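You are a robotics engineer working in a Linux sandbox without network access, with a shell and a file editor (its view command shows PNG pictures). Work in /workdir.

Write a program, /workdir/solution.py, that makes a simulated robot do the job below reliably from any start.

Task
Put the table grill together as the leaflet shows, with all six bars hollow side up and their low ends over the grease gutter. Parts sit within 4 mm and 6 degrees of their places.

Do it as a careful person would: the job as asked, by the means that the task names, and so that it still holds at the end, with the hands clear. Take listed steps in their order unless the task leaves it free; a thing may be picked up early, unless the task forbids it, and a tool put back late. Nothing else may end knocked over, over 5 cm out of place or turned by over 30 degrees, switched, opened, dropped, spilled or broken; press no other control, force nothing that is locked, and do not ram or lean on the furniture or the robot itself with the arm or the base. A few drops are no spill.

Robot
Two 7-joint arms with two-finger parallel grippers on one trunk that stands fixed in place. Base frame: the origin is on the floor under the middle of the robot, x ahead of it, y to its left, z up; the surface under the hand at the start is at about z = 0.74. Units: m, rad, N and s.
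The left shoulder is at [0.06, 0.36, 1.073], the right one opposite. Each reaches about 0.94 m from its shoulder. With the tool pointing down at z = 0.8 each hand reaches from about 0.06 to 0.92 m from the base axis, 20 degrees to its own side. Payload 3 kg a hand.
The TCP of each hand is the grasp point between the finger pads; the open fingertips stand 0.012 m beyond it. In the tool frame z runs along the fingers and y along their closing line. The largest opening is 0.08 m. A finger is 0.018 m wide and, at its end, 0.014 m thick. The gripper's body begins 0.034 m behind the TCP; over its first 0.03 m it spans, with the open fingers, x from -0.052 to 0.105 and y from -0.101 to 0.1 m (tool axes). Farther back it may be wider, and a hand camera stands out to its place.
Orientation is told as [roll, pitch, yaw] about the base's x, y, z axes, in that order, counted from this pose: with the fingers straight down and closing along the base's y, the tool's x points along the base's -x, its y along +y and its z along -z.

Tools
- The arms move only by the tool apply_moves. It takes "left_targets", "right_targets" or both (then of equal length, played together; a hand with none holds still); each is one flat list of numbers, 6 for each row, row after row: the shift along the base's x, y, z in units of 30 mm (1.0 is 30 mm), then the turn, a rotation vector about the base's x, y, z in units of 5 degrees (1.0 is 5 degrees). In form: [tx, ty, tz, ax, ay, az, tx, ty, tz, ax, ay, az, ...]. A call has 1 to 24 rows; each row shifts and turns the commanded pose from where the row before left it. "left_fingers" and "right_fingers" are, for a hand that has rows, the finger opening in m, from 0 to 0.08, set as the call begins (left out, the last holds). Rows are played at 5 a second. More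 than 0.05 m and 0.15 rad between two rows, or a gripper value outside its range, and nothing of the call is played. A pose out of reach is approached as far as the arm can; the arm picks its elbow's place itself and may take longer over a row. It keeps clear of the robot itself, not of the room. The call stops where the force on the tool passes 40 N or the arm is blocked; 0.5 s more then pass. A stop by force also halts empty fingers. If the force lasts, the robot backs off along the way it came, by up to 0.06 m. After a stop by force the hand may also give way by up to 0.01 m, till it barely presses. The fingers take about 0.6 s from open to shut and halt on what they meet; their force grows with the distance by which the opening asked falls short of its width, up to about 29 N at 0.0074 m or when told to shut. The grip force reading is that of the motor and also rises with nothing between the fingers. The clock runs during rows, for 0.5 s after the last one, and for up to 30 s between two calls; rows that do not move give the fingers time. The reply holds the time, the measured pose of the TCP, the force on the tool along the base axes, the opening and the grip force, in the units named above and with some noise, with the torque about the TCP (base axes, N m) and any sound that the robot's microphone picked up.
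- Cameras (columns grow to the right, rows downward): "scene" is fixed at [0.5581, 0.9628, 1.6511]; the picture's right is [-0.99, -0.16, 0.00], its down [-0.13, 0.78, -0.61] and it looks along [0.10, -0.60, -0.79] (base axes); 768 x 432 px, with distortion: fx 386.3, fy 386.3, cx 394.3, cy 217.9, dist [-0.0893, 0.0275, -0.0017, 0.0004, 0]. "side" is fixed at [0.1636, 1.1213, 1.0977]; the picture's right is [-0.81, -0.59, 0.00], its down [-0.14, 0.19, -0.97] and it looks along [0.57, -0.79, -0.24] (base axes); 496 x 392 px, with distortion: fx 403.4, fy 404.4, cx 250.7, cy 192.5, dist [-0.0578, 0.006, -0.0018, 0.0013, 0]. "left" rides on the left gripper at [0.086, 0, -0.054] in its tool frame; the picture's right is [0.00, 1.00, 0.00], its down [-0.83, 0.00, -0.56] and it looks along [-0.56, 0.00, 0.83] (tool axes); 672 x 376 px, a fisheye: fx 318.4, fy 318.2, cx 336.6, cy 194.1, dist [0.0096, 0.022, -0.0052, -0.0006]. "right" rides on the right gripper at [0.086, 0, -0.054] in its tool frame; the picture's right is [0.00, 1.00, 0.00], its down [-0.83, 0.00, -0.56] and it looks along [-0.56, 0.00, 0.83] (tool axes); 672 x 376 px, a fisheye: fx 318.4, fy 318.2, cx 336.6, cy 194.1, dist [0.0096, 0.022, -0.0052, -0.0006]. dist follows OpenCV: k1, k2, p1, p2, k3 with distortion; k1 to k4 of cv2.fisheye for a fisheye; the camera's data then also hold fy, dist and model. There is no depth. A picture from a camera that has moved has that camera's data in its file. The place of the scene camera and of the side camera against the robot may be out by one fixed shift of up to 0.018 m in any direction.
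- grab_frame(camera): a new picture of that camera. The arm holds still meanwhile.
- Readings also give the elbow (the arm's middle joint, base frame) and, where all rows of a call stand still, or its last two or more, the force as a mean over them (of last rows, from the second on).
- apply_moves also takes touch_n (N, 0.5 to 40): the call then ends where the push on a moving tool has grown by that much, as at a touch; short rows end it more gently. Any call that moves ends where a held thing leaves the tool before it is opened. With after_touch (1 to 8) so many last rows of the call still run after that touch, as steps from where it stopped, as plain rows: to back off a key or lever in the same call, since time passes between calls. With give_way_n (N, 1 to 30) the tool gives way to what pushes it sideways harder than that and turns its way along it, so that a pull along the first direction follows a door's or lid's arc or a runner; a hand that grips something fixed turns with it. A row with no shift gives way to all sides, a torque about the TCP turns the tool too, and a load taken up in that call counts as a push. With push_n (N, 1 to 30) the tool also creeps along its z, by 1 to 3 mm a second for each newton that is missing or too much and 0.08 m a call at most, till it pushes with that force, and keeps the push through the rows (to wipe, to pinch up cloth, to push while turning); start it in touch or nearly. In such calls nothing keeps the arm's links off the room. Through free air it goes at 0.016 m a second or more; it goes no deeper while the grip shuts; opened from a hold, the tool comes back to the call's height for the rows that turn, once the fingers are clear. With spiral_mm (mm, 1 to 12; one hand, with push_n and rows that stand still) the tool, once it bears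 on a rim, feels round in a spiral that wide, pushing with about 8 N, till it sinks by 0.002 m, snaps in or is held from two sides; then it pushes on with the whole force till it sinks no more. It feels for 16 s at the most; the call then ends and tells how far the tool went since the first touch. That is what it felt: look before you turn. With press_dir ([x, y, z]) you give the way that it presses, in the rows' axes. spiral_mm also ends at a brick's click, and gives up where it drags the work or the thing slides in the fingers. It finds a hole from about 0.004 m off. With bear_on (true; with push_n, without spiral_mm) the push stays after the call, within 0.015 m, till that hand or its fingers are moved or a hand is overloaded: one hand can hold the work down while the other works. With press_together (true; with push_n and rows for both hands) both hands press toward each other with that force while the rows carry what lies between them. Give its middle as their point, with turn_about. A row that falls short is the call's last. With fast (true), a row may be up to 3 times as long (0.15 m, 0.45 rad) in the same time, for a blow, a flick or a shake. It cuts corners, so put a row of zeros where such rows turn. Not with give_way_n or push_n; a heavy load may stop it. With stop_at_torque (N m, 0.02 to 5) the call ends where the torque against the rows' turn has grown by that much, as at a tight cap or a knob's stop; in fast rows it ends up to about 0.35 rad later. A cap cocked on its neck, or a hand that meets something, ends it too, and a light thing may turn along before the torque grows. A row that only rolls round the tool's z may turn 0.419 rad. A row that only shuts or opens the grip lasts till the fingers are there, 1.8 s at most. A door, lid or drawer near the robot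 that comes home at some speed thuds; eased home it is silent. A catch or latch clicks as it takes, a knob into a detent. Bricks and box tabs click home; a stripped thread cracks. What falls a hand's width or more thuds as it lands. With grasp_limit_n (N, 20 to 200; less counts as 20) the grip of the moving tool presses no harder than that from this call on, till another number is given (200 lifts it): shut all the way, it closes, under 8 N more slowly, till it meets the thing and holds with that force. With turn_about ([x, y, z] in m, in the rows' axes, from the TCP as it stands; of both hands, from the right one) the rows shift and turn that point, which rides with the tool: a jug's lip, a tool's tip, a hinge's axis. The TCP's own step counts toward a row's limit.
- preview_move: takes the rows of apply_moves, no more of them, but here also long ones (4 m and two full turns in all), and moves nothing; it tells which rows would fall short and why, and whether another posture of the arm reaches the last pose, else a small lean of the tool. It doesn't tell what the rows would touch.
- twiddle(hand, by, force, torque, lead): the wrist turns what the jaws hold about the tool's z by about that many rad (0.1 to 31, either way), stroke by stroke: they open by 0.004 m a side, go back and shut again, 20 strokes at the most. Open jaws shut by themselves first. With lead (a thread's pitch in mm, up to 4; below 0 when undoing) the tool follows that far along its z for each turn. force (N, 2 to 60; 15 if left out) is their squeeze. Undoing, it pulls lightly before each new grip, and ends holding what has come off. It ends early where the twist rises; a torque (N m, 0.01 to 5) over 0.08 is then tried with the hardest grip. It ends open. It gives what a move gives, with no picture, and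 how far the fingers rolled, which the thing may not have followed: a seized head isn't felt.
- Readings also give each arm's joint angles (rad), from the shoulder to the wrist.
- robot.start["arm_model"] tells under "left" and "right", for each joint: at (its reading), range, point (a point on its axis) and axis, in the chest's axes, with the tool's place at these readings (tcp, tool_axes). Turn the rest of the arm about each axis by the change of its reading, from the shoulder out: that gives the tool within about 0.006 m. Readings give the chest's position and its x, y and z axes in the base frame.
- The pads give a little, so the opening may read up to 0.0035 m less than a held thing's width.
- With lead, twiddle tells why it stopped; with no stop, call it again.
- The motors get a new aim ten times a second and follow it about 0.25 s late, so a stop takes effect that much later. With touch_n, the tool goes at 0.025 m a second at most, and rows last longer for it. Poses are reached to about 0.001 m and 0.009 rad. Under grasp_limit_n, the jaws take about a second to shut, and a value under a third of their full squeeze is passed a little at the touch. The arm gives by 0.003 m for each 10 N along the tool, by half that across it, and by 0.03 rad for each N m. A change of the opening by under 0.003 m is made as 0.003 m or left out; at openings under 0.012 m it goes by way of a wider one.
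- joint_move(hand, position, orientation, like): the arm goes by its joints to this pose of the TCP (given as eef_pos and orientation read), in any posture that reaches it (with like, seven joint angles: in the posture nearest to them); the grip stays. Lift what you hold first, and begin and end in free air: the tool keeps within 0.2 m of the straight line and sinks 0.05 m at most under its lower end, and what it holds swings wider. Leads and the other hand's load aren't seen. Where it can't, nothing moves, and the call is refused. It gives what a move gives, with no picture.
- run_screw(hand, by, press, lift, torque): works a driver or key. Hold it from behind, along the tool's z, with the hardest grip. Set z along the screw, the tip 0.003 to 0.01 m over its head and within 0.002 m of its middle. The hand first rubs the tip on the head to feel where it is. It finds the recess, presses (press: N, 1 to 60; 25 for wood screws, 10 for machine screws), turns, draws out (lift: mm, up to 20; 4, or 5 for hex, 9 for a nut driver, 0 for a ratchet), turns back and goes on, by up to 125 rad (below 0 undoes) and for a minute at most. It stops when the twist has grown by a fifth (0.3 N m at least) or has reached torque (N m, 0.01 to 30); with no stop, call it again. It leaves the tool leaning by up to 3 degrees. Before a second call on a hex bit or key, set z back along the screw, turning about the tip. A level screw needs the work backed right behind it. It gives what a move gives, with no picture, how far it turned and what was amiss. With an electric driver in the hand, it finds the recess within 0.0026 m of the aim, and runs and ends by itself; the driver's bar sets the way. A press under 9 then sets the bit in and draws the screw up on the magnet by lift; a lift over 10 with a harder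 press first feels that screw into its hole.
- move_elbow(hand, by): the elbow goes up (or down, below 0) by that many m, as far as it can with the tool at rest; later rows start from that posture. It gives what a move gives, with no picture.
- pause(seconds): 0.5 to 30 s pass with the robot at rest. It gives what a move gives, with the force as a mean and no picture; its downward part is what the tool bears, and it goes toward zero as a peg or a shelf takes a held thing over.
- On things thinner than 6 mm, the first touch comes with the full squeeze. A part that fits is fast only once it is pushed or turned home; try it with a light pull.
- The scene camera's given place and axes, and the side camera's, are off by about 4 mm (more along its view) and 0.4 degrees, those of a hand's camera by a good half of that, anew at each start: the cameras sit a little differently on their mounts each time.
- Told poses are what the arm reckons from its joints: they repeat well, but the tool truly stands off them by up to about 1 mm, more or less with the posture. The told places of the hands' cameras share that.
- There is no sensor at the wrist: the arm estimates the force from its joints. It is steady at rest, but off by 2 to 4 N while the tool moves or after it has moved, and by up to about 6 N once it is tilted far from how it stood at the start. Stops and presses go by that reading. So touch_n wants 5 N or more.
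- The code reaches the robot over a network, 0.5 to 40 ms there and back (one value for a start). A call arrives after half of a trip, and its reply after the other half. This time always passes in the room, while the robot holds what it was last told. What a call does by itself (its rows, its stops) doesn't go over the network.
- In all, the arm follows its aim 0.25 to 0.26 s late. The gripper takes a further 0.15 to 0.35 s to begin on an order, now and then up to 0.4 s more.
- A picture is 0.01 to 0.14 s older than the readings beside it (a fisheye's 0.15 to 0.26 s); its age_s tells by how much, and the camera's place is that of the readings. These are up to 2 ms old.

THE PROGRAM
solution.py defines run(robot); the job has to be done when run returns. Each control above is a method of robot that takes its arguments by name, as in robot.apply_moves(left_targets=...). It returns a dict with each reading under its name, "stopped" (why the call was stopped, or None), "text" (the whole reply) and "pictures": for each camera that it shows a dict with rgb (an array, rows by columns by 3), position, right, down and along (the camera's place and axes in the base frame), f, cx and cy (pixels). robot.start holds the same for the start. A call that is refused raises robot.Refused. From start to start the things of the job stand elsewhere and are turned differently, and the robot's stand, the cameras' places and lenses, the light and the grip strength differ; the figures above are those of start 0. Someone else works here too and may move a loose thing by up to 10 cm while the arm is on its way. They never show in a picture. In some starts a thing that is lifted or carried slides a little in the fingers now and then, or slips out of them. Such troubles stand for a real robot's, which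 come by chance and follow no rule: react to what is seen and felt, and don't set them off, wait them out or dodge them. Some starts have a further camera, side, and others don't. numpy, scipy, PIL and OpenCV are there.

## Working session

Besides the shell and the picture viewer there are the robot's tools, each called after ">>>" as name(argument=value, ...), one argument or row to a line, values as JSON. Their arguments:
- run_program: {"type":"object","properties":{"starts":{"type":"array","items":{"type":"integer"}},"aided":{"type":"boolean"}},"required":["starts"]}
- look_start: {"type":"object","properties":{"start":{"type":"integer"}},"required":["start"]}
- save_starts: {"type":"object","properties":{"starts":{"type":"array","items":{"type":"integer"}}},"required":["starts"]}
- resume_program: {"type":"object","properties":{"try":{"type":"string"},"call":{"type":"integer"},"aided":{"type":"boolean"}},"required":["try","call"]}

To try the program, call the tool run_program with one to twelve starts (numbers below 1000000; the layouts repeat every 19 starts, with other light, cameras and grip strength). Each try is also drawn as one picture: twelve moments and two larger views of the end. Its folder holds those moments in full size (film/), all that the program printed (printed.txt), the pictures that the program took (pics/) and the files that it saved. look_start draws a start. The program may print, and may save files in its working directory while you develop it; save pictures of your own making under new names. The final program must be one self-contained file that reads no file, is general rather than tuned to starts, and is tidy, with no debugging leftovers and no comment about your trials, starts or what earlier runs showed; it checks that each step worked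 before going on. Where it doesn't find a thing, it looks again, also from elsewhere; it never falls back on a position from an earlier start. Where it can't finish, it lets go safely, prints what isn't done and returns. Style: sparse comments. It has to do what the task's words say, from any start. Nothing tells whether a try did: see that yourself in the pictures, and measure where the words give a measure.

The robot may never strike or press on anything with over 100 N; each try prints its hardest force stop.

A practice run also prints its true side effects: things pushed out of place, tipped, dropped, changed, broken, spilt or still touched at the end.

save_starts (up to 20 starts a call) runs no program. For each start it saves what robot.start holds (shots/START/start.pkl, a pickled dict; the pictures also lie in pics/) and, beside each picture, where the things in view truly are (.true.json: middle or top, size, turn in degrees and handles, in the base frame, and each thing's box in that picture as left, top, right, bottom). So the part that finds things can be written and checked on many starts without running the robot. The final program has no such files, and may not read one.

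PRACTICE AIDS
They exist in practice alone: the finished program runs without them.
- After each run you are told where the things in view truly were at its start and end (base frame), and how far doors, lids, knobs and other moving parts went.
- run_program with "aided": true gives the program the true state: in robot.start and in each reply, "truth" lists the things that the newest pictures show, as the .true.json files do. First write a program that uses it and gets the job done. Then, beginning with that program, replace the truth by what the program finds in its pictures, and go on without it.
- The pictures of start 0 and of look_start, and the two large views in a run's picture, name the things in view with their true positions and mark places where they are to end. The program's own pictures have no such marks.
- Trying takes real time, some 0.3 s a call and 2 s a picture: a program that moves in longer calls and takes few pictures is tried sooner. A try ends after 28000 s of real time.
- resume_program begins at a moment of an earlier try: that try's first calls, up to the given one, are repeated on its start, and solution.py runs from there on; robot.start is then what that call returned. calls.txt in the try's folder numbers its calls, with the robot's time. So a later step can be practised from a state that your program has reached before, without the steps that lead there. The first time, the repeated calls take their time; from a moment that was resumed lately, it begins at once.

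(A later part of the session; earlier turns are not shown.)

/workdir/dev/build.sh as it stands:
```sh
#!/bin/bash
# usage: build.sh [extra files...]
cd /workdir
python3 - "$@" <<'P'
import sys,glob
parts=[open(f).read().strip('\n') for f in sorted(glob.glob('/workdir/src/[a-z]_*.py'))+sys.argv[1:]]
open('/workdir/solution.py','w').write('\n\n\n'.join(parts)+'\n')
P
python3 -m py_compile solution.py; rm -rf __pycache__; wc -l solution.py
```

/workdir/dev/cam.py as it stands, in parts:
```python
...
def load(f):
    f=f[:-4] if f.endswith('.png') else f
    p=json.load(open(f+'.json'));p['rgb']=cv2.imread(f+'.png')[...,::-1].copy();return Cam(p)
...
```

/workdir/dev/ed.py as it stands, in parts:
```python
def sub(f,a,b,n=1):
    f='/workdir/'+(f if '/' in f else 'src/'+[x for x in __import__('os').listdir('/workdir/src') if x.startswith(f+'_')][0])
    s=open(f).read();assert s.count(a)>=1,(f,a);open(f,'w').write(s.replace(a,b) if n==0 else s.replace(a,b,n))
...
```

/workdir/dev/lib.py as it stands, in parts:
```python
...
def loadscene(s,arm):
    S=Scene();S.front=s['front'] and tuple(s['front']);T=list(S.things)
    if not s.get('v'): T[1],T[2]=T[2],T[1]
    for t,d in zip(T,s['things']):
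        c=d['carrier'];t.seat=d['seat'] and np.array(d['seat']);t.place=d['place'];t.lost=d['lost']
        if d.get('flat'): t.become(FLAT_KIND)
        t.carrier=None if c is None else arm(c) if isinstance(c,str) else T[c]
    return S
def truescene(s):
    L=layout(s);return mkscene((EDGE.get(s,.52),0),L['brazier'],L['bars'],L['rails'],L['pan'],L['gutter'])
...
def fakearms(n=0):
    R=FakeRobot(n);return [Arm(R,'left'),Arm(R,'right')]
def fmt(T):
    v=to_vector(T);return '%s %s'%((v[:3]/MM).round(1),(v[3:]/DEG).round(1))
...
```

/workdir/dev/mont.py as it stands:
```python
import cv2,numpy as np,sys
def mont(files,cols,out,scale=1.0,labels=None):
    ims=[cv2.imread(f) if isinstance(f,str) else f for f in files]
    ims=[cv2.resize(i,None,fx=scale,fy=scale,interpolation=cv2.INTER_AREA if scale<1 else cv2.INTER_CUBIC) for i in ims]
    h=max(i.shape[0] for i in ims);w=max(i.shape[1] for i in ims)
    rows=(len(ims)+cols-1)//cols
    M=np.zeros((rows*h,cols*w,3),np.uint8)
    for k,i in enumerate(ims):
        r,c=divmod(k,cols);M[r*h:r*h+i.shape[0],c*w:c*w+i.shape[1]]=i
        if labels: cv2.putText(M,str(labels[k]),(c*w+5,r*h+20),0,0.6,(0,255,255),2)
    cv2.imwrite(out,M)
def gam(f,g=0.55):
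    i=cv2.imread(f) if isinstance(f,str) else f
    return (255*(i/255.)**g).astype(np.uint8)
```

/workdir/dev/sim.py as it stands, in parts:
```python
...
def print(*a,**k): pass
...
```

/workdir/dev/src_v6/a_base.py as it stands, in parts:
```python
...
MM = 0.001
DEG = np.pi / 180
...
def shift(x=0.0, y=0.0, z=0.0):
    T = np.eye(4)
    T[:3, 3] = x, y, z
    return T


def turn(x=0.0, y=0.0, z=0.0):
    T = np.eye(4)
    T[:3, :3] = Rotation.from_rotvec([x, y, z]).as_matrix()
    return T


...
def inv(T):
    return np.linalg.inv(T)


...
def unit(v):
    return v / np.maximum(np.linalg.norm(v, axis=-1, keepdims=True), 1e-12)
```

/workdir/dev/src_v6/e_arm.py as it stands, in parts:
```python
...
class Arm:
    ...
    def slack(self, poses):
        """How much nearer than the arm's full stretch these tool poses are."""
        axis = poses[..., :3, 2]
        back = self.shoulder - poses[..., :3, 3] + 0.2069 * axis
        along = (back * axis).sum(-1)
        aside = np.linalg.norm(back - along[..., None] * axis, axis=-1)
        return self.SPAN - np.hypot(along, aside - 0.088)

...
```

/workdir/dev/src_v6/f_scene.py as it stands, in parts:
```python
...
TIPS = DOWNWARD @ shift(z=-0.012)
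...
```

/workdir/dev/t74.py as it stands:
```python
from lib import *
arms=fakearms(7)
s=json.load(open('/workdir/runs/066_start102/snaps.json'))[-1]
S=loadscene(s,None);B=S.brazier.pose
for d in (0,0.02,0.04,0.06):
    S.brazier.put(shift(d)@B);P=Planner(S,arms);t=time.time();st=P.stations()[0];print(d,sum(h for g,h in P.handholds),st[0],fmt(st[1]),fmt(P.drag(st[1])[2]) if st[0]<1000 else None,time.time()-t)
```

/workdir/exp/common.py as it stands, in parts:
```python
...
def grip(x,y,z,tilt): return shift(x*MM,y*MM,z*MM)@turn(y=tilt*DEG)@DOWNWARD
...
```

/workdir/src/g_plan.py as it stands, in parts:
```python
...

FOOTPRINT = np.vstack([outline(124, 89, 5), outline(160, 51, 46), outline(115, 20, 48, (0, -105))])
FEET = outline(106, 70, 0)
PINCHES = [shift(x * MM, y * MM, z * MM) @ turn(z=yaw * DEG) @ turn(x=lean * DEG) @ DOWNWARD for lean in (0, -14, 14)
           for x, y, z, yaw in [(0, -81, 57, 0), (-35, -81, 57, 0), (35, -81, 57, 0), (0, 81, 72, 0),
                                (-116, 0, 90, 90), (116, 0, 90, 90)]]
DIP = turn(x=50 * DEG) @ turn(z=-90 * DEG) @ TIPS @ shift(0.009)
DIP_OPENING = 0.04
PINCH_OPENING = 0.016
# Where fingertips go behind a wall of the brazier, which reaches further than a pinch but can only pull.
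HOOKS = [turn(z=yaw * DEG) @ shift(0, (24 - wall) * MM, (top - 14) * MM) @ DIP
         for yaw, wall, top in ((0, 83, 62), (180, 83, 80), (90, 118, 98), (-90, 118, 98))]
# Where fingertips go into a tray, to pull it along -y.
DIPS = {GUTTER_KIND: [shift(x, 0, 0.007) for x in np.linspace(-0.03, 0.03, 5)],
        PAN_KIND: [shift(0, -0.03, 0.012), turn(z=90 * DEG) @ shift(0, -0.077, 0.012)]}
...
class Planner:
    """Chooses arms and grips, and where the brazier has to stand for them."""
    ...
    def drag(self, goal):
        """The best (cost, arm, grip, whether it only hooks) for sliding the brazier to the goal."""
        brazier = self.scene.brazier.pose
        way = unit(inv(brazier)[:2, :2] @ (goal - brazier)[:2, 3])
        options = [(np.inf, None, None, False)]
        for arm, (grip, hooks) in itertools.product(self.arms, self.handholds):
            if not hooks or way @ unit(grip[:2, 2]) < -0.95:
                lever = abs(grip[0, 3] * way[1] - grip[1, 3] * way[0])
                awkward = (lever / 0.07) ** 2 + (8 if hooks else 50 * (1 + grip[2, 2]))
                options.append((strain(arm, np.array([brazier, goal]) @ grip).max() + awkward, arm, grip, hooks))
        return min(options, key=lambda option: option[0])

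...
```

```bash
cd /workdir && cat runs/069_start105/printed.txt; tail -20 runs/069_start105/trace.txt; cat dev/lib.py | head -60; sed -n 1,250p src/f_scene.py
```

```text
way [-17.2  98.5  -0. ] [ 0.  0. -0.]
mid [-0.4 -0.2  0.2] [([0.823, 0.221, 0.789], 80.0, 0)]
[ 0.  62.4 80.6] [ 97.5 -97.5  45.5] miss [ 18.6 -97.5  -0. ] [ 0. -0.  0.]
Stopping: enough.
Not in place: 1 x coal pan, 2 x rail, 1 x gutter, 6 x bar
real 127 cpu 25
drag left [ 0.  62.4 80.6] [ 97.5 -97.5  45.5] True [705.8 223.6 740. ] [-0.   0.  80.1] call 48 t 105 cpu 24 q [-0.5  0.9 -0.2  1.5  0.2  0.8 -0.8] [-0.  -0.4 -0.5  2.5 -0.2  1.1 -0.3]
       play 50 left ok None miss [-1.8  0.5  0.4] [ 0.1  0.1 -0. ] F [-0.4  0.   1.4] w 39.6
     fit brazier+ v [18] d [ 1.6  0.7 -1. ] [-0.  -0.   0.1] sup 0.96 n 325 m 1.91
     fit bar stand+ v [18] d [ 2.1 -0.4 -1.9] [-0.  -0.  -0.2] sup 0.92 n 505 m 1.91
     fit rail stand+ v [18] d [ 0.6 -3.1 -0.7] [-0.   0.   0.1] sup 0.82 n 432 m 1.70
     fit pan+ v [18] d [-2.2  4.  -0.1] [-0.   0.   0.3] sup 0.95 n 309 m 1.85
     fit gutter+ v [18] d [3.  0.4 0.1] [0.  0.  0.1] sup 0.98 n 200 m 1.97
       play 53 left ok 7.0 miss [-0.5  0.3  0. ] [-0.3  0.  -0.2] F [ 0.1 -1.6  1.1] w 39.6
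     fit brazier+ v [19] d [-0.7  0.2 -0.3] [ 0. -0.  0.] sup 0.98 n 313 m 1.95
       play 55 left ok 7.0 miss [-0.2 -0.3 -0.4] [-0.2  0.  -0.2] F [ 0.1 -0.5  1. ] w 39.6
       play 56 left ok None miss [-0.1 -0.2 -0.3] [-0.3  0.  -0.1] F [ 0.1 -0.5  1.1] w 39.6
       text 57 left hand out of reach, approached as far as the arm can: row 2 (row 2: joint 6 at its end (1 is at the shoulder); short by 0.006 m and 0.0 rad)
       play 57 left ok None miss [28.6 -8.5 32.7] [ 0.1 -0.2  0.3] F [-0.4 -0.2  0.2] w 39.6
       text 59 left hand out of reach, approached as far as the arm can: row 1 (row 1: joint 6 at its end (1 is at the shoulder); short by 0.023 m and 0.0 rad)
       play 59 left ok None miss [ 61.4 -16.8  71.1] [ 0.2 -0.2  0.2] F [1.4 0.5 2.1] w 39.6
       play 60 left ok None miss [0. 0. 0.] [ 0.  -0.1 -0.1] F [1.8 0.4 2.9] w 39.6
     fit brazier+ v [20] d [ 1.6 -3.8  0. ] [ 0.  -0.  -0.1] sup 0.97 n 339 m 1.94
!! Stuck enough
finish  call 63 t 123 cpu 25 q [ 0.1  0.5  0.1  1.6 -0.1  0.8 -3.1] [-0.  -0.4 -0.5  2.5 -0.2  1.1 -0.3]
       play 65 left ok None miss [-0.4 -0.9 -1.5] [-0.1  0.2 -0.2] F [0.4 0.4 0.9] w 39.6
import sys,json,glob,re,pickle,os,time
src=''.join(open(f).read() for f in sorted(glob.glob('/workdir/src/[a-z]_*.py')))
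exec(compile(src,'all_src','exec'),globals())
from mont import mont,gam
RAIL_SET = joined([(RAIL_STAND, np.eye(4))] + [(RAIL, seat) for seat in RAIL_SEATS])
BAR_SET = joined([(BAR_STAND, np.eye(4))] + [(BAR, seat) for seat in BAR_SEATS])
def yaw_of(T): return np.arctan2(T[1, 0], T[0, 0])
NOM=None
def nominal(p,tool):
    return inv(tool)@from_vector(np.r_[p['position'],Rotation.from_matrix(np.array([p['right'],p['down'],p['along']]).T).as_rotvec()])
def loadview(f,mount,opening,tool):
    f=f[:-4] if f.endswith('.png') else f
    p=json.load(open(f+'.json'));p['rgb']=cv2.imread(f+'.png')[...,::-1].copy()
    v=View(p,tool,opening,nominal(p,tool) if mount is None else mount);v.name=os.path.basename(f)
    return v
def overlay(v,items,scale=2,g=0.6,r=2.5,blockers=()):
    im=gam(np.clip(v.image[...,::-1],0,255).astype(np.uint8),g);im=cv2.resize(im,None,fx=scale,fy=scale,interpolation=cv2.INTER_CUBIC)
    for sh,T in items:
        e=Edges(v,sh,T,3,blockers);d,q=e.nearest(r)
        for p,dd,qq,o in zip(e.pixels,d,q,e.outline):
            c=(0,255,0) if qq>0.2 and abs(dd)<0.7 else (0,255,255) if qq>0.2 else (0,0,255)
            cv2.circle(im,tuple(int(round(a*16)) for a in (p+0.5)*scale-0.5),16,c,-1,cv2.LINE_AA,4)
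    return im
def tpose(c,yaw,z=0.74): return shift(c[0],c[1],z)@turn(z=yaw*DEG)
def toolpose(pos,ori):
    T=shift(*pos);T[:3,:3]=Rotation.from_euler('xyz',ori).as_matrix()@DOWNWARD[:3,:3];return T
def startviews(s):
    st=pickle.load(open(f'/workdir/shots/{s}/start.pkl','rb'));V=[]
    for h in ('left','right'):
        V.append(View(st['pictures'][h],toolpose(st[h+'_eef_pos'],st[h+'_orientation']),st[h+'_gripper_width'],nominal(st['pictures'][h],toolpose(st[h+'_eef_pos'],st[h+'_orientation']))))
    return V
def truth(s):
    out=[]
    for f in glob.glob(f'/workdir/shots/{s}/pics/*.true.json'):
        for t in json.load(open(f))['things']:
            if not any(o['name']==t['name'] and o['centre']==t['centre'] for o in out): out.append(t)
    return out
def layout(s):
    T=truth(s);g=lambda n:[t for t in T if t['name']==n];L={}
    t=g('table brazier')[0];L['brazier']=tpose(t['centre'],t['yaw'])@shift(y=0.018)
    t=g('coal pan')[0];L['pan']=tpose(t['centre'],t['yaw'])
    t=g('grease gutter')[0];L['gutter']=tpose(t['centre'],t['yaw'])
    r=g('notched rail');L['rails']=tpose(np.mean([t['centre'] for t in r],0),r[0]['yaw'])
    r=g('grill bar');L['bars']=tpose(np.mean([t['centre'] for t in r],0),r[0]['yaw']+90)
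    return L
def perr(A,B,sym=True):
    d=to_vector(inv(B)@A);y=wrap(yaw_of(A)-yaw_of(B))
    if sym: y=wrap(2*y)/2
    return np.r_[(A[:3,3]-B[:3,3])/MM,y/DEG]
class FakeRobot:
    def __init__(s,n): s.start=pickle.load(open(f'/workdir/shots/{n}/start.pkl','rb'))
EDGE={4:.57,5:.57,9:.57,10:.57,7:.62}
def mkscene(front,*poses):
    S=Scene();S.front=front
    for t,p in zip([t for t in S.things if t.lost],poses): t.seat=p;t.lost=False
    return S
def loadscene(s,arm):
    S=Scene();S.front=s['front'] and tuple(s['front']);T=list(S.things)
    if not s.get('v'): T[1],T[2]=T[2],T[1]
    for t,d in zip(T,s['things']):
def hand_cloud(opening, slim=False):
    """Points on the hand's underside, in the tool frame. Slim fingers stand for ones that go into a narrow gap."""
    def patch(xs, ys, z):
        return [(x, y, z) for x in xs for y in ys]

    gap = opening / 2 / MM
    points = []
    for z, across in ((12, [7] if slim else [1, 7, 13]), (-12, [12 if slim else 19]), (-22, [18 if slim else 24])):
        points += patch((-8, 0, 8), [side * (gap + y) for y in across for side in (-1, 1)], z)
    points += patch(np.linspace(-24, 24, 7), np.linspace(-100, 100, 27), -34)
    points += patch((-32, 32), np.linspace(-104, 104, 14), -42) + patch((-24, 0, 24), (-106, 106), -44)
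    points += patch((-54,), np.linspace(-30, 30, 9), -50)
    points += patch(np.linspace(70, 110, 6), np.linspace(-20, 20, 6), -42)
    return np.array(points) * MM


class Relief:
    """The height of a set of shapes over the ground plane of their frame."""

    CELL = 0.002

    def __init__(self, items, ground=0.0):
        points = np.vstack([carry(pose, shape.cloud) for shape, pose in items])
        self.low = points[:, :2].min(0) - 4 * self.CELL
        cells = np.round((points[:, :2] - self.low) / self.CELL).astype(int)
        heights = np.full(cells.max(0) + 5, ground, np.float32)
        np.maximum.at(heights, tuple(cells.T), points[:, 2])
        self.heights = cv2.dilate(heights, np.ones((3, 3)))

    def depths(self, poses, cloud):
        points, last = carry(poses, cloud), np.array(self.heights.shape) - 1
        cells = np.clip(((points[..., :2] - self.low) / self.CELL + 0.5).astype(int), 0, last)
        return self.heights[cells[..., 0], cells[..., 1]] - points[..., 2]

    def overlap(self, poses, cloud):
        """How far the cloud would have to rise from each pose to come clear."""
        return self.depths(poses, cloud).max(-1)


TIPS = DOWNWARD @ shift(z=-0.012)


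class Kind:
    """A sort of part: the ways to hold it, and its places in the brazier's frame."""

    def __init__(self, name, shape, places, play, walls, lever, tips, gap, width, drop, hover, ends=()):
        self.name, self.shape, self.places, self.play = name, shape, places, play
        self.gap, self.width, self.drop, self.hover = gap * MM, width * MM, drop * MM, hover * MM
        self.hand, self.slim_hand = hand_cloud(self.gap), hand_cloud(self.gap, slim=True)
        half, self.top = shape.points.max(0)[[0, 2]]
        self.rim = box_cloud((shape.points.max(0) + 3 * MM) * (1, 1, 0), 0.006) + self.top * UP
        self.room = box_cloud((shape.points.max(0) + 12 * MM) * (1, 1, 0), 0.012) + 5 * MM * UP
        own = Relief([(shape, np.eye(4))], -1.0)
        options = [(shift(x * MM, 0, tips[0] * MM) @ turn(z=90 * DEG) @ TIPS, 3.0) for x in ends]
        for x, y, tip, tilt in itertools.product(np.arange(-0.084, 0.085, 0.012), walls, tips, range(-30, 31, 10)):
            grip = shift(x, y * MM, (tip + 0.1 * abs(tilt)) * MM) @ turn(y=tilt * DEG) @ TIPS
            if abs(x) < lever * MM and own.overlap(grip, self.hand[self.hand[:, 2] < -0.03]) < -3 * MM:
                end_unseen, shallow = half + x > 0.078, tip > tips[0]
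                options.append((grip, (1.25 * x / lever / MM) ** 2 + (tilt / 25) ** 2 + end_unseen + 2 * shallow))
        self.grips, self.costs = map(np.array, zip(*options))


class FlatKind(Kind):
    """A rail that has fallen over. It is held across its width, at a tooth that leaves room for a second hand."""

    def __init__(self):
        super().__init__("rail", FLAT_RAIL, [], None, (0,), lever=38, tips=[0], gap=54, width=42, drop=0, hover=0)
        at_tooth = np.abs(self.grips[:, 0, 3]) > 0.035
        self.grips, self.costs = self.grips[at_tooth], self.costs[at_tooth]
        self.slim_hand = self.hand - (0, 0, 4 * MM)


PAN_KIND = Kind("coal pan", PAN, [PAN_PLACE], spread(4, 4, 0.3, 0, 0, 2), (-53.5, 53.5),
                lever=62, tips=[13], gap=12, width=2.9, drop=5, hover=50)
RAIL_KIND = Kind("rail", RAIL, RAIL_PLACES, spread(3, 0.7, 0.3, 0.5, 0, 0.3), (0,),
                 lever=38, tips=[18, 23], gap=18, width=6, drop=2, hover=42)
GUTTER_KIND = Kind("gutter", GUTTER, [GUTTER_PLACE], spread(4, 1.5, 0.3, 0, 0, 0.7), (-12.5, 12.5),
                   lever=86, tips=[7], gap=11, width=2.9, drop=4, hover=25, ends=(-108.5, 108.5))
BAR_KIND = Kind("bar", BAR, BAR_PLACES, spread(4, 0.3, 0.3, 0, 0, 0.1), (0,),
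                lever=74, tips=[7.5], gap=27, width=23.5, drop=15, hover=25)
FLAT_KIND = FlatKind()
KINDS = [PAN_KIND, RAIL_KIND, FLAT_KIND, GUTTER_KIND, BAR_KIND]
HALF_TURNS = np.array([np.eye(4), turn(z=np.pi)])


def facing(goal, pose):
    """The goal, turned round if that brings it nearer to the pose. Each part looks the same both ways."""
    return goal @ HALF_TURNS[int(goal[:3, 0] @ pose[:3, 0] < 0)]


def close(pose, goal, mm, degrees):
    miss = to_vector(inv(facing(goal, pose)) @ pose)
    return np.linalg.norm(miss[:3]) < mm * MM and np.linalg.norm(miss[3:]) < degrees * DEG


def on_table(pose):
    return shift(*pose[:2, 3], TABLE_Z) @ turn(z=np.arctan2(pose[1, 0], pose[0, 0]))


def resting(pose):
    """Where a fallen rail ends up when it is slid off what it leans on."""
    return pose if abs(pose[2, 1]) < 0.1 else on_table(pose)


def either_way(shape, guess, views, doubt, blockers):
    return max((Fit(shape, guess @ half, views, doubt, blockers) for half in HALF_TURNS), key=lambda fit: fit.merit)


def outdone(fit, shape, views, doubt, blockers):
    """Whether a shape fits clearly better further along its length, where its long edges match just as well."""
    rivals = (Fit(shape, fit.pose @ shift(side * far), views, doubt, blockers)
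              for far in np.arange(0.014, 0.1, 0.014) for side in (-1, 1))
    return fit.merit < 1.6 and any(rival.merit > fit.merit + 0.15 and rival.count > 0.4 * fit.count
                                   and not close(rival.pose, fit.pose, 6, 180) for rival in rivals)


class Thing:
    """Something that lies on the table, or in its seat on a carrier: a stand, the brazier or a hand."""

    def __init__(self, name, shape, kind=None, seat=None, carrier=None):
        self.name, self.shape, self.kind, self.seat, self.carrier = name, shape, kind, seat, carrier
        self.place, self.lost, self.askew, self.corrections = None, seat is None, False, 0
        self.failed_grips, self.missed_at = [], []

    @property
    def pose(self):
        return self.seat if self.carrier is None else self.carrier.pose @ self.seat

    @property
    def held(self):
        return isinstance(self.carrier, Arm)

    @property
    def flat(self):
        return self.kind is FLAT_KIND

    @property
    def settled(self):
        """The pose of a loose thing, which stands level on the table unless it has fallen over."""
        return self.pose if self.flat else on_table(self.pose)

    @property
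    def doubt(self):
        return spread(4, 4, 8, 8, 2, 1.5) if self.flat else spread(4, 4, 0.7, 0, 0, 1.5)

    def become(self, kind):
        self.kind, self.shape = kind, kind.shape

    def sits(self, mm, degrees):
        return self.place is not None and close(self.seat, self.kind.places[self.place], mm, degrees)

    def put(self, pose, carrier=None):
        self.seat, self.carrier = pose if carrier is None else inv(carrier.pose) @ pose, carrier


class Berth:
    """Where a part is to go: a seat on the table or on a carrier, which may be one of its kind's places."""

    def __init__(self, seat, carrier=None, place=None):
        self.seat, self.carrier, self.place = seat, carrier, place

    pose = Thing.pose


class Scene:
    """What is known of the things on the table."""

    def __init__(self):
        self.front = None
        self.brazier = Thing("brazier", BRAZIER)
        self.stands = [Thing("bar stand", BAR_STAND), Thing("rail stand", RAIL_STAND)]
        self.parts = [Thing("coal pan", PAN, PAN_KIND)]
        self.parts += [Thing("rail", RAIL, RAIL_KIND, seat, self.stands[1]) for seat in RAIL_SEATS]
        self.parts += [Thing("gutter", GUTTER, GUTTER_KIND)]
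        self.parts += [Thing("bar", BAR, BAR_KIND, seat, self.stands[0]) for seat in BAR_SEATS]
        self.things = [self.brazier] + self.stands + self.parts
        self.berths = {kind: [Berth(part.seat, part.carrier) for part in self.todo(kind) if part.carrier]
                       + [Berth(seat, self.brazier, i) for i, seat in enumerate(kind.places)] for kind in KINDS}

    def todo(self, kind=None):
        return [part for part in self.parts if part.place is None and kind in (None, part.kind)]

    def next_kind(self):
        return min((part.kind for part in self.todo()), key=KINDS.index)

    def held(self):
        return [part for part in self.parts if part.held]

    def astray(self):
        """The placed parts that are off and can still be got at."""
        placed = [part for part in self.parts if part.place is not None]
        return [part for part in placed if part.kind is placed[-1].kind and part.corrections < 5
                and not part.sits(2.0 + 0.4 * part.corrections, 3)]

    def free_places(self, kind):
        return sorted(set(range(len(kind.places))) - {part.place for part in self.parts if part.kind is kind})

    def riders(self, carrier):
        return [part for part in self.parts if part.carrier is carrier and not part.lost]

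    def whole(self, thing, without=()):
        """The shape of a thing with what it carries."""
        riders = [(part.shape, part.seat) for part in self.riders(thing) if part not in without]
        return joined([(thing.shape, np.eye(4))] + riders)

    def blockers(self, *seen):
        """Shapes and poses of what is known to stand round the things that are looked at."""
        return [(thing.shape, thing.pose) for thing in self.things if not thing.held
                and not any(other and (other.lost or other in seen) for other in (thing, thing.carrier))]

    def neighbours(self, part):
        return sum(np.linalg.norm((other.pose - part.pose)[:3, 3]) < 0.045 for other in self.parts) - 1

    def loose(self):
        """The things that stay behind when the brazier is moved."""
        return self.stands + [part for part in self.parts if part.carrier in [None] + self.stands]

    def relief(self, things):
        return Relief([(thing.shape, thing.pose) for thing in things], TABLE_Z)

    def inside_edge(self, points):
        return (points[..., 0] - self.front[0] - self.front[1] * points[..., 1]).min(-1)

    def search(self, thing, plan):
        """Where the pictures seem to show a lost thing, the best guess first."""
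        shape, others = self.whole(thing), self.blockers(thing)
        taken = others and Relief(others, TABLE_Z)

        def free(pose):
            points = carry(pose, shape.points)
            inside = self.inside_edge(points[:, None])
            return -0.12 < inside.min() and inside.max() < 0.52 and not (
                taken and np.mean(taken.depths(pose, shape.points) > 0.006) > 0.15)

        if thing.flat:
            poses = plan.candidates(shape, shift(z=TABLE_Z + 0.012), 3, free)
            berths = [Berth(pose @ shift(0.036 * notches)) for pose in poses for notches in range(-2, 3)]
        else:
            berths = [Berth(pose) for pose in plan.candidates(shape, shift(z=TABLE_Z), 10, free)]
        berths += [berth for berth in self.berths.get(thing.kind, [])
                   if not any(other is thing.shape and close(pose, berth.pose, 15, 180) for other, pose in others)]
        found = []
        for berth in berths:
            points = carry(berth.pose, shape.points[::5])
            shown = {view: view.sees(points, others).mean() for view in plan.views}
            view = max(shown, key=lambda view: shown[view] - np.linalg.norm(view.eye - berth.pose[:3, 3]))
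            if shown[view] > max(0.3, 0 if berth.carrier else 0.7 * view.sees(points).mean()):
                fit = either_way(shape, berth.pose, [view], thing.doubt, others)
                found.append((fit.merit, berth if berth.carrier else Berth(fit.pose)))
        return [berth for merit, berth in sorted(found, key=lambda item: -item[0]) if merit > 0.9]
```

```bash
cd /workdir && cat dev/sim.py && cat dev/ed.py && cat exp/fresh.py && sed -n 60,100p dev/lib.py && cat src/h_lookout.py
```

```text
from lib import *
class Sim(Job):
    def __init__(s,n,seed,target):
        super().__init__(FakeRobot(n));s.n=n;s.rng=np.random.default_rng(seed);s.target=target;s.out=[];s.skip=s.rng.integers(0,2)*(target=='brazier')
    def survey(s):
        s.scene=truescene(s.n);s.overview=True
        for t in s.scene.things:
            if t.carrier is None: t.put(shift(*s.rng.normal(size=2)*0.001)@t.pose)
    def use(s,a): pass
    def put_back(s,p): s.out.append('BACK');p.seat,p.carrier=s.origin.seat,s.origin.carrier;p.lost=True
    def check_hold(s,a,p): pass
    def find(s,t): t.lost=False
    def inspect(s,a,p): pass
    def near(s,t):
        S=s.scene
        if t is None or t.name!=s.target: return
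        if s.skip: s.skip-=1;return
        s.target=None
        O=joined([(o.shape,o.pose) for o in S.things if o is not t and o.carrier is not t and not o.held]);pts=S.whole(t).cloud[::5]
        for _ in range(200):
            a=s.rng.uniform(0,7);d=s.rng.uniform(0.05,0.1);T=shift(d*np.cos(a),d*np.sin(a))@t.pose@turn(z=s.rng.uniform(-2,2)*DEG)
            far=lambda T:min(np.linalg.norm((T[:2,3]-x.shoulder[:2])) for x in s.arms);P=carry(T,pts)
            if S.inside_edge(P)>0.01 and S.inside_edge(P[:,None]).max()<0.5 and not (np.abs(O.in_boxes(P))<O.halves[:,None]+0.004).all(2).any():
                s.out.append('[%s %+.0f %+.0f r%.0f]'%(t.name,*(T-t.pose)[:2,3]*100,far(T)*100));t.put(T);t.lost=True;raise Trouble('moved')
    def pick(s,arm,part,grip,goal):
        s.near(part.carrier or part)
        s.origin,s.goal,s.grip=Berth(part.seat,part.carrier),goal,grip
        arm.pose=part.pose@grip;part.carrier,part.seat=arm,inv(grip)
    def place(s,arm,part,b):
        s.near(b.carrier)
        if part.kind is not BAR_KIND: s.out.append(f'{part.name[0]}{"-" if b.place is None else b.place}{arm.name[0].upper()}')
        part.seat,part.carrier,part.place=b.seat,b.carrier,b.place
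    def drag(s,arm,grip,hooks,goal):
        B=s.scene.brazier;s.near(B);s.drags+=1;s.out.append('%s%s(%.0f,%.0f)'%('HOOK' if hooks else 'drag',arm.name[0].upper(),*(goal-B.pose)[:2,3]*100))
        B.put(shift(*s.rng.normal(size=2)*0.002)@goal@turn(z=s.rng.normal()*1.5*DEG))
    def draw_out(s,g,arm,dip,way):
        s.near(g);s.drags+=1;s.out.append('pull%s(%.0f,%.0f)'%(arm.name[0].upper(),*way[:2,3]*100));g.put(shift(*s.rng.normal(size=2)*0.003)@way@g.pose@turn(z=s.rng.normal()*1.5*DEG))
_p=print
def print(*a,**k): pass
import lib;lib.print=print
def one(target,n,seed):
    j=Sim(n,seed*100+n,target);t0=time.time()
    try: j.work();r='ok'
    except Stuck as e: r='FAIL '+str(e)
    _p(f'{target}:{n}:{seed}',r,' '.join(j.out),'%.0fs'%(time.time()-t0),flush=True);return j
if __name__=='__main__':
    if ':' in sys.argv[1]:
        for a in sys.argv[1:]: t,n,seed=a.split(':');one(t,int(n),int(seed))
    else:
        for seed in map(int,sys.argv[2].split(',')):
            for target in sys.argv[1].split(','):
                for n in range(19): one(target,n,seed)
def sub(f,a,b,n=1):
    f='/workdir/'+(f if '/' in f else 'src/'+[x for x in __import__('os').listdir('/workdir/src') if x.startswith(f+'_')][0])
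    s=open(f).read();assert s.count(a)>=1,(f,a);open(f,'w').write(s.replace(a,b) if n==0 else s.replace(a,b,n))
def between(f,a,b,new):
    f='/workdir/'+(f if '/' in f else 'src/'+[x for x in __import__('os').listdir('/workdir/src') if x.startswith(f+'_')][0])
    s=open(f).read();i=s.index(a);j=s.index(b,i) if b else len(s);open(f,'w').write(s[:i]+new+s[j:])
EXTRA={'arm_model': {'left': {'at': [0.07714, 0.06702, 0.05288, 1.99596, -0.00419, 1.07879, 0.13299], 'range': [[-2.86234, 2.86234], [-1.72788, 1.72788], [-2.86234, 2.86234], [0.10472, 3.03687], [-2.86234, 2.86234], [-0.57596, 3.12414], [-3.64774, 2.07694]], 'point': [[0.06, 0.36, 0.0], [0.06, 0.36, 0.0], [0.0811, 0.3584, 0.3153], [0.1627, 0.3477, 0.3098], [0.5369, 0.2984, 0.201], [0.5369, 0.2984, 0.201], [0.6241, 0.2869, 0.094]], 'axis': [[0.0, 0.0, -1.0], [0.0771, 0.997, 0.0], [-0.0668, 0.0052, -0.9978], [0.1295, 0.9916, -0.0035], [-0.8737, 0.1158, 0.4725], [0.1315, 0.9913, 0.0002], [0.0002, -0.0002, 1.0]], 'slides': [False, False, False, False, False, False, False], 'tcp': [0.6241, 0.2869, -0.006], 'tool_axes': [[-1.0, -0.0011, 0.0002], [-0.0011, 1.0, 0.0002], [-0.0002, 0.0002, -1.0]]}, 'right': {'at': [0.38031, -0.05725, 0.0932, 2.17695, 0.00785, 1.02049, 0.47246], 'range': [[-2.86234, 2.86234], [-1.72788, 1.72788], [-2.86234, 2.86234], [0.10472, 3.03687], [-2.86234, 2.86234], [-0.57596, 3.12414], [-3.64774, 2.07694]], 'point': [[0.06, -0.36, 0.0], [0.06, -0.36, 0.0], [0.0432, -0.3667, 0.3155], [0.1165, -0.3291, 0.3202], [0.4467, -0.1608, 0.1901], [0.4467, -0.1608, 0.1901], [0.5252, -0.1209, 0.0832]], 'axis': [[0.0, 0.0, 1.0], [-0.3712, 0.9285, 0.0], [-0.0531, -0.0212, 0.9984], [-0.4558, 0.8901, -0.0053], [0.7604, 0.3863, -0.522], [-0.4521, 0.8919, 0.0014], [0.0002, 0.0017, -1.0]], 'slides': [False, False, False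, False, False, False, False], 'tcp': [0.5252, -0.1207, -0.0168], 'tool_axes': [[-1.0, 0.0033, -0.0002], [0.0033, 1.0, 0.0017], [0.0002, 0.0017, -1.0]]}}, 'chest position': [0.0, -0.0002, 1.0729]}
_spy=Spy.__init__
def spy(s,r):
    _spy(s,r)
    if 'arm_model' not in r.start or not {'left','right'}<=set(r.start.get('pictures',{})):
        s.start=dict(EXTRA,**r.start);s.start['pictures']={a:r.grab_frame(camera=a)['pictures'][a] for a in ('left','right')}
Spy.__init__=spy
    for t,d in zip(T,s['things']):
        c=d['carrier'];t.seat=d['seat'] and np.array(d['seat']);t.place=d['place'];t.lost=d['lost']
        if d.get('flat'): t.become(FLAT_KIND)
        t.carrier=None if c is None else arm(c) if isinstance(c,str) else T[c]
    return S
def truescene(s):
    L=layout(s);return mkscene((EDGE.get(s,.52),0),L['brazier'],L['bars'],L['rails'],L['pan'],L['gutter'])
def runviews(d,recal=False):
    d=glob.glob('/workdir/runs/'+d+'*')[0];log=json.load(open(d+'/log.json'))
    F=[f for f in sorted(glob.glob(d+'/pics/*.png')) if re.search(r'_(left|right)\.png',f) and not os.path.basename(f).startswith('000')]
    last={l['arm']:np.array(l['mount']) for l in log}
    if recal or last['left'].shape!=(4,4):
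        if recal or not os.path.exists(d+'/mounts.pkl'):
            for a in last:
                I=[i for i in range(6) if log[i]['arm']==a];m=loadview(F[I[0]],None,0.08,np.array(log[I[0]]['tool'])).mount
                calibrate([loadview(F[i],m,log[i]['opening'],np.array(log[i]['tool'])) for i in I]);last[a]=m
            pickle.dump(last,open(d+'/mounts.pkl','wb'))
        last=pickle.load(open(d+'/mounts.pkl','rb'))
    class L(dict):
        def __missing__(s,i):
            l=log[i];v=loadview(F[i],last[l['arm']],l['opening'],np.array(l['tool']));v.n=i;s[i]=v;return v
    V=L();V.files=F;V.log=log;V.dir=d;V.mounts=last
    V.fits=json.load(open(d+'/fits.json')) if os.path.exists(d+'/fits.json') else []
    V.snaps=json.load(open(d+'/snaps.json')) if os.path.exists(d+'/snaps.json') else []
    return V
def runs(*pre): return [os.path.basename(d) for p in pre for d in sorted(glob.glob('/workdir/runs/'+p+'*')) if os.path.exists(d+'/log.json')]
def viewscene(V,i):
    """The scene as the program knew it at the last snapshot before view i."""
    s=[x for x in V.snaps if x['view']<=i]
    if not s: return None
    arm=Arm.__new__(Arm);arm.pose=V[i].tool;arm.name=V.log[i]['arm']
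    return loadscene(s[-1],lambda c:arm)
def truecentre(V,i,thing):
    """The true centre (and yaw) nearest to the thing in view i, or None."""
    key=thing.name.split()[-1];mid=middle(thing,thing.pose)
    c=[t for t in V.log[i].get('truth',[]) if key in t[0] and 'block' not in t[0]]
    return min(c,key=lambda t:np.linalg.norm(t[1]-mid))[1:3] if c else None
def middle(thing,pose): return carry(pose,[0,0,thing.kind.top/2] if thing.kind else [0,-0.018,0.049])
SH=dict(brazier=BRAZIER,pan=PAN,gutter=GUTTER,rail=RAIL,bar=BAR)
def snapscene(V,call,arms):
    s=[x for x in json.load(open(V.dir+'/snaps.json')) if x['call']<=call][-1]
SEEN = 0.65


class Lookout:
    """Keeps the scene in step with what the hands' cameras show."""

    def __init__(self, robot):
        self.arms = [Arm(robot, "left"), Arm(robot, "right")]
        self.scene, self.overview = Scene(), None

    def use(self, arm):
        for other in self.arms:
            if other is not arm and np.linalg.norm((other.pose - other.home)[:3, 3]) > 0.03:
                other.travel(other.home)
        if arm:
            arm.unwind()

    def peer(self, x, ys, distance, arm=None):
        """Pictures of points on the table from above, by default with the arm that is handiest."""
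        riders, middle = self.scene.riders, np.array([x, np.mean(ys), TABLE_Z])
        arm = arm or min(self.arms, key=lambda arm: np.linalg.norm(arm.shoulder - middle) - 0.2 * len(riders(arm)))
        self.use(arm)
        views = []
        for y in ys:
            views.append(arm.overlook(np.array([x, y, TABLE_Z]), DOWNWARD, None if riders(arm) else 0.08, distance))
            views[-1].load = [(part.shape, part.pose) for part in riders(arm)]
        return views

    def scan(self, x, arm):
        return self.peer(x, (0.56, 0.27) if arm.side > 0 else (-0.26, 0.02), 0.38, arm)

    def survey(self):
        first, views = [arm.look() for arm in self.arms], []
        for arm, start in zip(self.arms, first):
            own = self.scan(0.72, arm)
            views += own
            for opening in (0.03, 0.05, 0.015):
                arm.fingers(opening)
                own.append(arm.look())
                if calibrate([start] + own):
                    break
        self.scene.front, self.overview = table_front(first + views), Plan(views)

    def plans(self, thing):
        """Ever more pictures to search for a thing in, beginning where it was last seen."""
        if thing.seat is None:
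            yield self.overview
        else:
            last = thing.pose[:2, 3]
            yield Plan(self.peer(last[0], last[1] + np.array([-0.06, 0.06]), 0.36), last - 0.18, last + 0.18)
        for x in (0.76, 0.66, 0.82):
            self.overview = Plan([view for arm in self.arms for view in self.scan(x, arm)])
            yield self.overview

    def spot(self, thing, plan, aside):
        """Takes a closer look wherever a plan seems to show a lost thing. Tells whether it was there.
        More is asked of a rail, whose notches fit nearly as well a step further on."""
        scene = self.scene
        for berth in scene.search(thing, plan)[:4]:
            views = self.peer(berth.pose[0, 3], [berth.pose[1, 3] + aside], 0.3)
            fit = either_way(scene.whole(thing), berth.pose, views, thing.doubt, scene.blockers(thing))
            if fit.support > (0.76 if thing.kind is RAIL_KIND else SEEN) and (fit.merit > 1.5 or not thing.flat):
                roll = np.arcsin(fit.pose[2, 1])
                thing.put(fit.pose @ turn(x=-roll if abs(roll) < 7 * DEG else 0), berth.carrier)
                thing.place, thing.lost = berth.place, False
                return True
        return False

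    def find(self, thing):
        for plan, aside in zip(self.plans(thing), (0, 0.07, -0.07, 0)):
            if self.spot(thing, plan, aside):
                return
            if thing.kind is RAIL_KIND:
                thing.become(FLAT_KIND)
                if self.spot(thing, plan, aside):
                    return
                thing.become(RAIL_KIND)
        raise Stuck(f"the {thing.name} could not be found")

    def locate(self, thing, views, doubted=()):
        """Updates the pose of something that stands on the table from the last view, and lines up the others.
        The doubted parts on it have no say. Less is asked where it was missed before and then found again."""
        scene, before = self.scene, thing.pose
        doubt = spread(3, 3, 0.7, 0, 0, 1) if len(views) == 1 else spread(2, 2, 0.7, 0, 0, 0.5)
        blockers = scene.blockers(thing) + [(part.shape, part.pose) for part in doubted]
        shape, misses = scene.whole(thing, doubted), sum(close(before, pose, 4, 2) for pose in thing.missed_at[-2:])
        fit = Fit(shape, thing.settled, views[-1:], doubt, blockers)
        may_have_slid = thing is not scene.brazier and not misses
        if fit.support < SEEN - 0.1 * misses or may_have_slid and outdone(fit, shape, views[-1:], doubt, blockers):
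            thing.lost = True
            thing.missed_at.append(before)
            raise Trouble(f"the {thing.name} is no longer where it was")
        thing.put(fit.pose)
        for view in views[:-1]:
            view.tool = fit.pose @ inv(before) @ view.tool

    def watch(self, view):
        """Makes sure that the things which a picture shows well have not been moved."""
        scene = self.scene
        for thing in scene.things:
            if thing.carrier is None and thing.shape.edges.size + len(scene.riders(thing)):
                shape = scene.whole(thing)
                if view.sees(carry(thing.pose, shape.points)).mean() > 0.6:
                    self.locate(thing, [view])

    def measure(self, part, views, doubt):
        """Updates the seat of a part on its carrier. Tells whether it was seen there."""
        fit = Fit(part.shape, part.pose, views, doubt, self.scene.blockers(part))
        if fit.support > SEEN:
            part.put(fit.pose, part.carrier)
        return fit.support > SEEN

    def check_hold(self, arm, part):
        if arm.opening < 1.2 * MM:
            part.put(part.pose)
            part.lost = True
            raise Trouble(f"the {part.name} has left the fingers")

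    def look_holding(self, arm, part):
        """Takes a picture, and updates how the part lies in the fingers. It may have slid along or down."""
        self.check_hold(arm, part)
        view, blockers, pivot = arm.look(), self.scene.blockers(), inv(part.seat)
        steady = Fit(part.shape, part.pose, [view], spread(1.5, 0.3, 0.7, 1, 0.7, 0.3), blockers, 8, pivot)
        slid = Fit(part.shape, part.pose, [view], spread(6, 0.4, 4, 3, 6, 0.3), blockers, 32, pivot)
        along, _, up = (inv(steady.pose) @ slid.pose)[:3, 3] / MM
        fit = slid if up < 1 and slid.merit > steady.merit + 0.1 + 0.04 * abs(along) else steady
        if steady.count > 15:
            if fit.support < 0.5:
                part.askew = True
                raise Trouble(f"the {part.name} lies askew in the fingers")
            part.put(fit.pose, arm)
        view.load = [(part.shape, part.pose)]
        return view

    def inspect(self, arm, parts):
        """Measures how parts sit, the most doubtful one being first; from two sides where one seems to be off."""
        views, centre = [], np.mean([part.pose[:3, 3] for part in parts], axis=0)
        for yaw in (0, -40 * DEG * np.sign(wrap(arm.heading(arm.pose)[0] + arm.side))):
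            views.append(arm.overlook(centre, turn(z=yaw) @ arm.pose))
            self.locate(self.scene.brazier, views, parts[:1])
            unseen = [part for part in parts if not self.measure(part, views, part.kind.play)]
            parts = [part for part in parts if part in unseen or not part.sits(1.5, 2)]
            if not parts:
                return
        for part in unseen:
            part.place, part.lost = None, True
```

```bash
cd /workdir/dev && python3 - <<'P'
from ed import *
sub('g','''FOOTPRINT = np.vstack(''','''def leaning(degrees):
    """A tool pose that leans towards -y, with the fingertips' lower edge at the origin."""
    return turn(x=degrees * DEG) @ turn(z=-90 * DEG) @ TIPS @ shift(0.009)


FOOTPRINT = np.vstack(''')
sub('g','''DIP = turn(x=50 * DEG) @ turn(z=-90 * DEG) @ TIPS @ shift(0.009)
DIP_OPENING = 0.04
PINCH_OPENING = 0.016
# Where fingertips go behind a wall of the brazier, which reaches further than a pinch but can only pull.
HOOKS = [turn(z=yaw * DEG) @ shift(0, (24 - wall) * MM, (top - 14) * MM) @ DIP
''','''PINCH_OPENING = 0.016
DIP = leaning(50)
DIP_OPENING = 0.04
# Fingertips behind a wall of the brazier reach further than a pinch, but can only pull.
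HOOKS = [turn(z=yaw * DEG) @ shift(0, (17 - wall) * MM, (top - 10) * MM) @ leaning(42)
''')
sub('g','''        way = unit(inv(brazier)[:2, :2] @ (goal - brazier)[:2, 3])
''','''        move = inv(brazier)[:2, :2] @ (goal - brazier)[:2, 3]
        way = unit(move)
''')
sub('g','''            if not hooks or way @ unit(grip[:2, 2]) < -0.95:''','''            if not hooks or way @ unit(grip[:2, 2]) < -0.95 and np.linalg.norm(move) < 0.11:''')
P
OMP_NUM_THREADS=1 python3 t74.py
```

```text
0 4 4933.361349064311 [873.2 125.1 739.5] [ -0.   -0.  -92.8] None 0.5948028564453125
0.02 4 45015.68057146796 [993.2 145.1 739.5] [ -0.   -0.  -92.8] None 0.3796086311340332
0.04 4 45113.16358263091 [1013.2  145.1  739.5] [ -0.   -0.  -92.8] None 0.3657267093658447
0.06 4 45400.0 [1033.2  145.1  739.5] [ -0.   -0.  -92.8] None 0.25892043113708496
```

```bash
cd /workdir/dev && cat > t75.py <<'P'
from lib import *
arms=fakearms(7)
s=json.load(open('/workdir/runs/066_start102/snaps.json'))[-1]
S=loadscene(s,None);B=S.brazier.pose
print('orig',fmt(truescene(7).brazier.pose),'now',fmt(B))
P=Planner(S,arms)
for g,h in P.handholds:
    sl=max(a.slack(B@g) for a in arms)
    if sl>-0.05: print(h,fmt(g),round(sl*1000))
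for n in range(19):
    B=truescene(n).brazier.pose
    out=[]
    for G in (PINCHES,HOOKS,[turn(z=yaw * DEG) @ shift(0, (24 - wall) * MM, (top - 14) * MM) @ DIP for yaw, wall, top in ((0, 83, 62), (180, 83, 80), (90, 118, 98), (-90, 118, 98))]):
        G=np.array(G)
        out.append(min(max(a.slack(shift(0.1*np.cos(w),0.1*np.sin(w))@B@G).max() for a in arms) for w in np.arange(0,6.3,0.2)))
    print(n,fmt(B),np.round(np.array(out)*1000))
P
OMP_NUM_THREADS=1 python3 t75.py
```

```text
orig [917.  103.1 740. ] [ -0.  -0. -93.] now [973.2 145.1 739.5] [ -0.   -0.  -92.8]
False [  0. -81.  57.] [  0.  178.7  21.9] -22
False [  0. -81.  57.] [-166.   -0.   -0.] -22
False [-35. -81.  57.] [  0.  178.7  21.9] -16
False [-35. -81.  57.] [-166.   -0.   -0.] -16
False [ 35. -81.  57.] [  0.  178.7  21.9] -30
False [ 35. -81.  57.] [-166.   -0.   -0.] -30
True [ -0.  -67.3  66.9] [-102.8 -102.8  -39.5] 17
0 [784.9 217.9 740. ] [  0.   0. -84.] [ 84. 109. 108.]
1 [753.9 212.1 740. ] [  -0.   -0. -174.] [137. 177. 177.]
2 [766.  164.1 740. ] [ -0.  -0. -93.] [ 89. 118. 115.]
3 [768.  167.4 740. ] [ -0.  -0. -92.] [ 88. 117. 114.]
4 [796.  216.9 740. ] [  0.   0. -87.] [ 73. 101.  99.]
5 [861.   11.4 740. ] [ -0.  -0. -92.] [-46. -19. -19.]
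6 [807.  171.3 740. ] [  0.   0. -89.] [52. 80. 78.]
7 [917.  103.1 740. ] [ -0.  -0. -93.] [-71. -39. -40.]
8 [781. 219. 740.] [0. 0. 0.] [118. 159. 157.]
9 [830.9  61.6 740. ] [  0.   0. -85.] [-6. 15. 16.]
10 [805.3 224.1 740. ] [ 0.  0. 80.] [ 62. 102.  99.]
11 [755.  90. 740.] [  0.   0. -90.] [76. 99. 98.]
12 [821.  228.1 740. ] [ -0.  -0. -93.] [48. 82. 79.]
13 [836.  103.9 740. ] [  0.   0. -87.] [ 5. 30. 30.]
14 [760.9 165.4 740. ] [ -0.  -0. -95.] [ 94. 124. 120.]
15 [768.3 131.  740. ] [  -0.   -0. -179.] [101. 142. 143.]
16 [827.  235.9 740. ] [  0.   0. -87.] [45. 76. 74.]
17 [787.   51.4 740. ] [ -0.  -0. -92.] [32. 57. 56.]
18 [830.6  69.3 740. ] [  -0.   -0. -102.] [-2. 32. 30.]
```

```bash
cd /workdir && dev/build.sh exp/common.py exp/trace.py exp/fresh.py && sed -n 55,66p runs/066_start102/calls.txt
```

```text
1835 solution.py
55 130.4 s grab_frame
56 132.1 s apply_moves
57 132.1 s grab_frame
58 136.5 s apply_moves
59 136.5 s grab_frame
60 141.7 s apply_moves
```

>>> resume_program(
  try="066_start102",
  call=60,
)

```text
start 102: the program ran to its end; ended at 659 s after 270 calls; force stops 0; side effects: none; picture: runs/070_start102/film.png
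truly, at the start (base frame, m): table brazier middle [0.899, 0.104, 0.789], turned -93.0 degrees; coal pan middle [0.833, 0.521, 0.754], turned 164.0 degrees; grease gutter middle [0.684, 0.273, 0.75], turned -99.0 degrees; notched rail middle [0.864, 0.37, 0.771], turned -4.0 degrees; notched rail middle [0.861, 0.32, 0.771], turned -4.0 degrees; grill bar middle [0.773, -0.115, 0.769], turned -98.0 degrees; grill bar middle [0.767, -0.155, 0.769], turned -98.0 degrees; grill bar middle [0.762, -0.194, 0.769], turned -98.0 degrees; grill bar middle [0.756, -0.234, 0.769], turned -98.0 degrees; grill bar middle [0.751, -0.274, 0.769], turned -98.0 degrees; grill bar middle [0.746, -0.313, 0.769], turned -98.0 degrees; notched block middle [0.759, -0.214, 0.754], turned -98.0 degrees; slotted block middle [0.862, 0.345, 0.752], turned -94.0 degrees
truly, at the end (base frame, m): table brazier middle [0.727, 0.134, 0.789], turned -92.0 degrees; coal pan middle [0.745, 0.134, 0.778], turned 88.0 degrees; grease gutter middle [0.646, 0.137, 0.808], turned -92.0 degrees; notched rail middle [0.804, 0.131, 0.831], turned -92.0 degrees; notched rail middle [0.684, 0.136, 0.823], turned 88.0 degrees; grill bar middle [0.728, 0.044, 0.846], turned -93.0 degrees; grill bar middle [0.735, 0.224, 0.846], turned -93.0 degrees; grill bar middle [0.73, 0.08, 0.846], turned -93.0 degrees; grill bar middle [0.731, 0.116, 0.846], turned -93.0 degrees; grill bar middle [0.732, 0.152, 0.846], turned -93.0 degrees; grill bar middle [0.735, 0.188, 0.846], turned -93.0 degrees
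The grill is put together.
real 465 cpu 44
```

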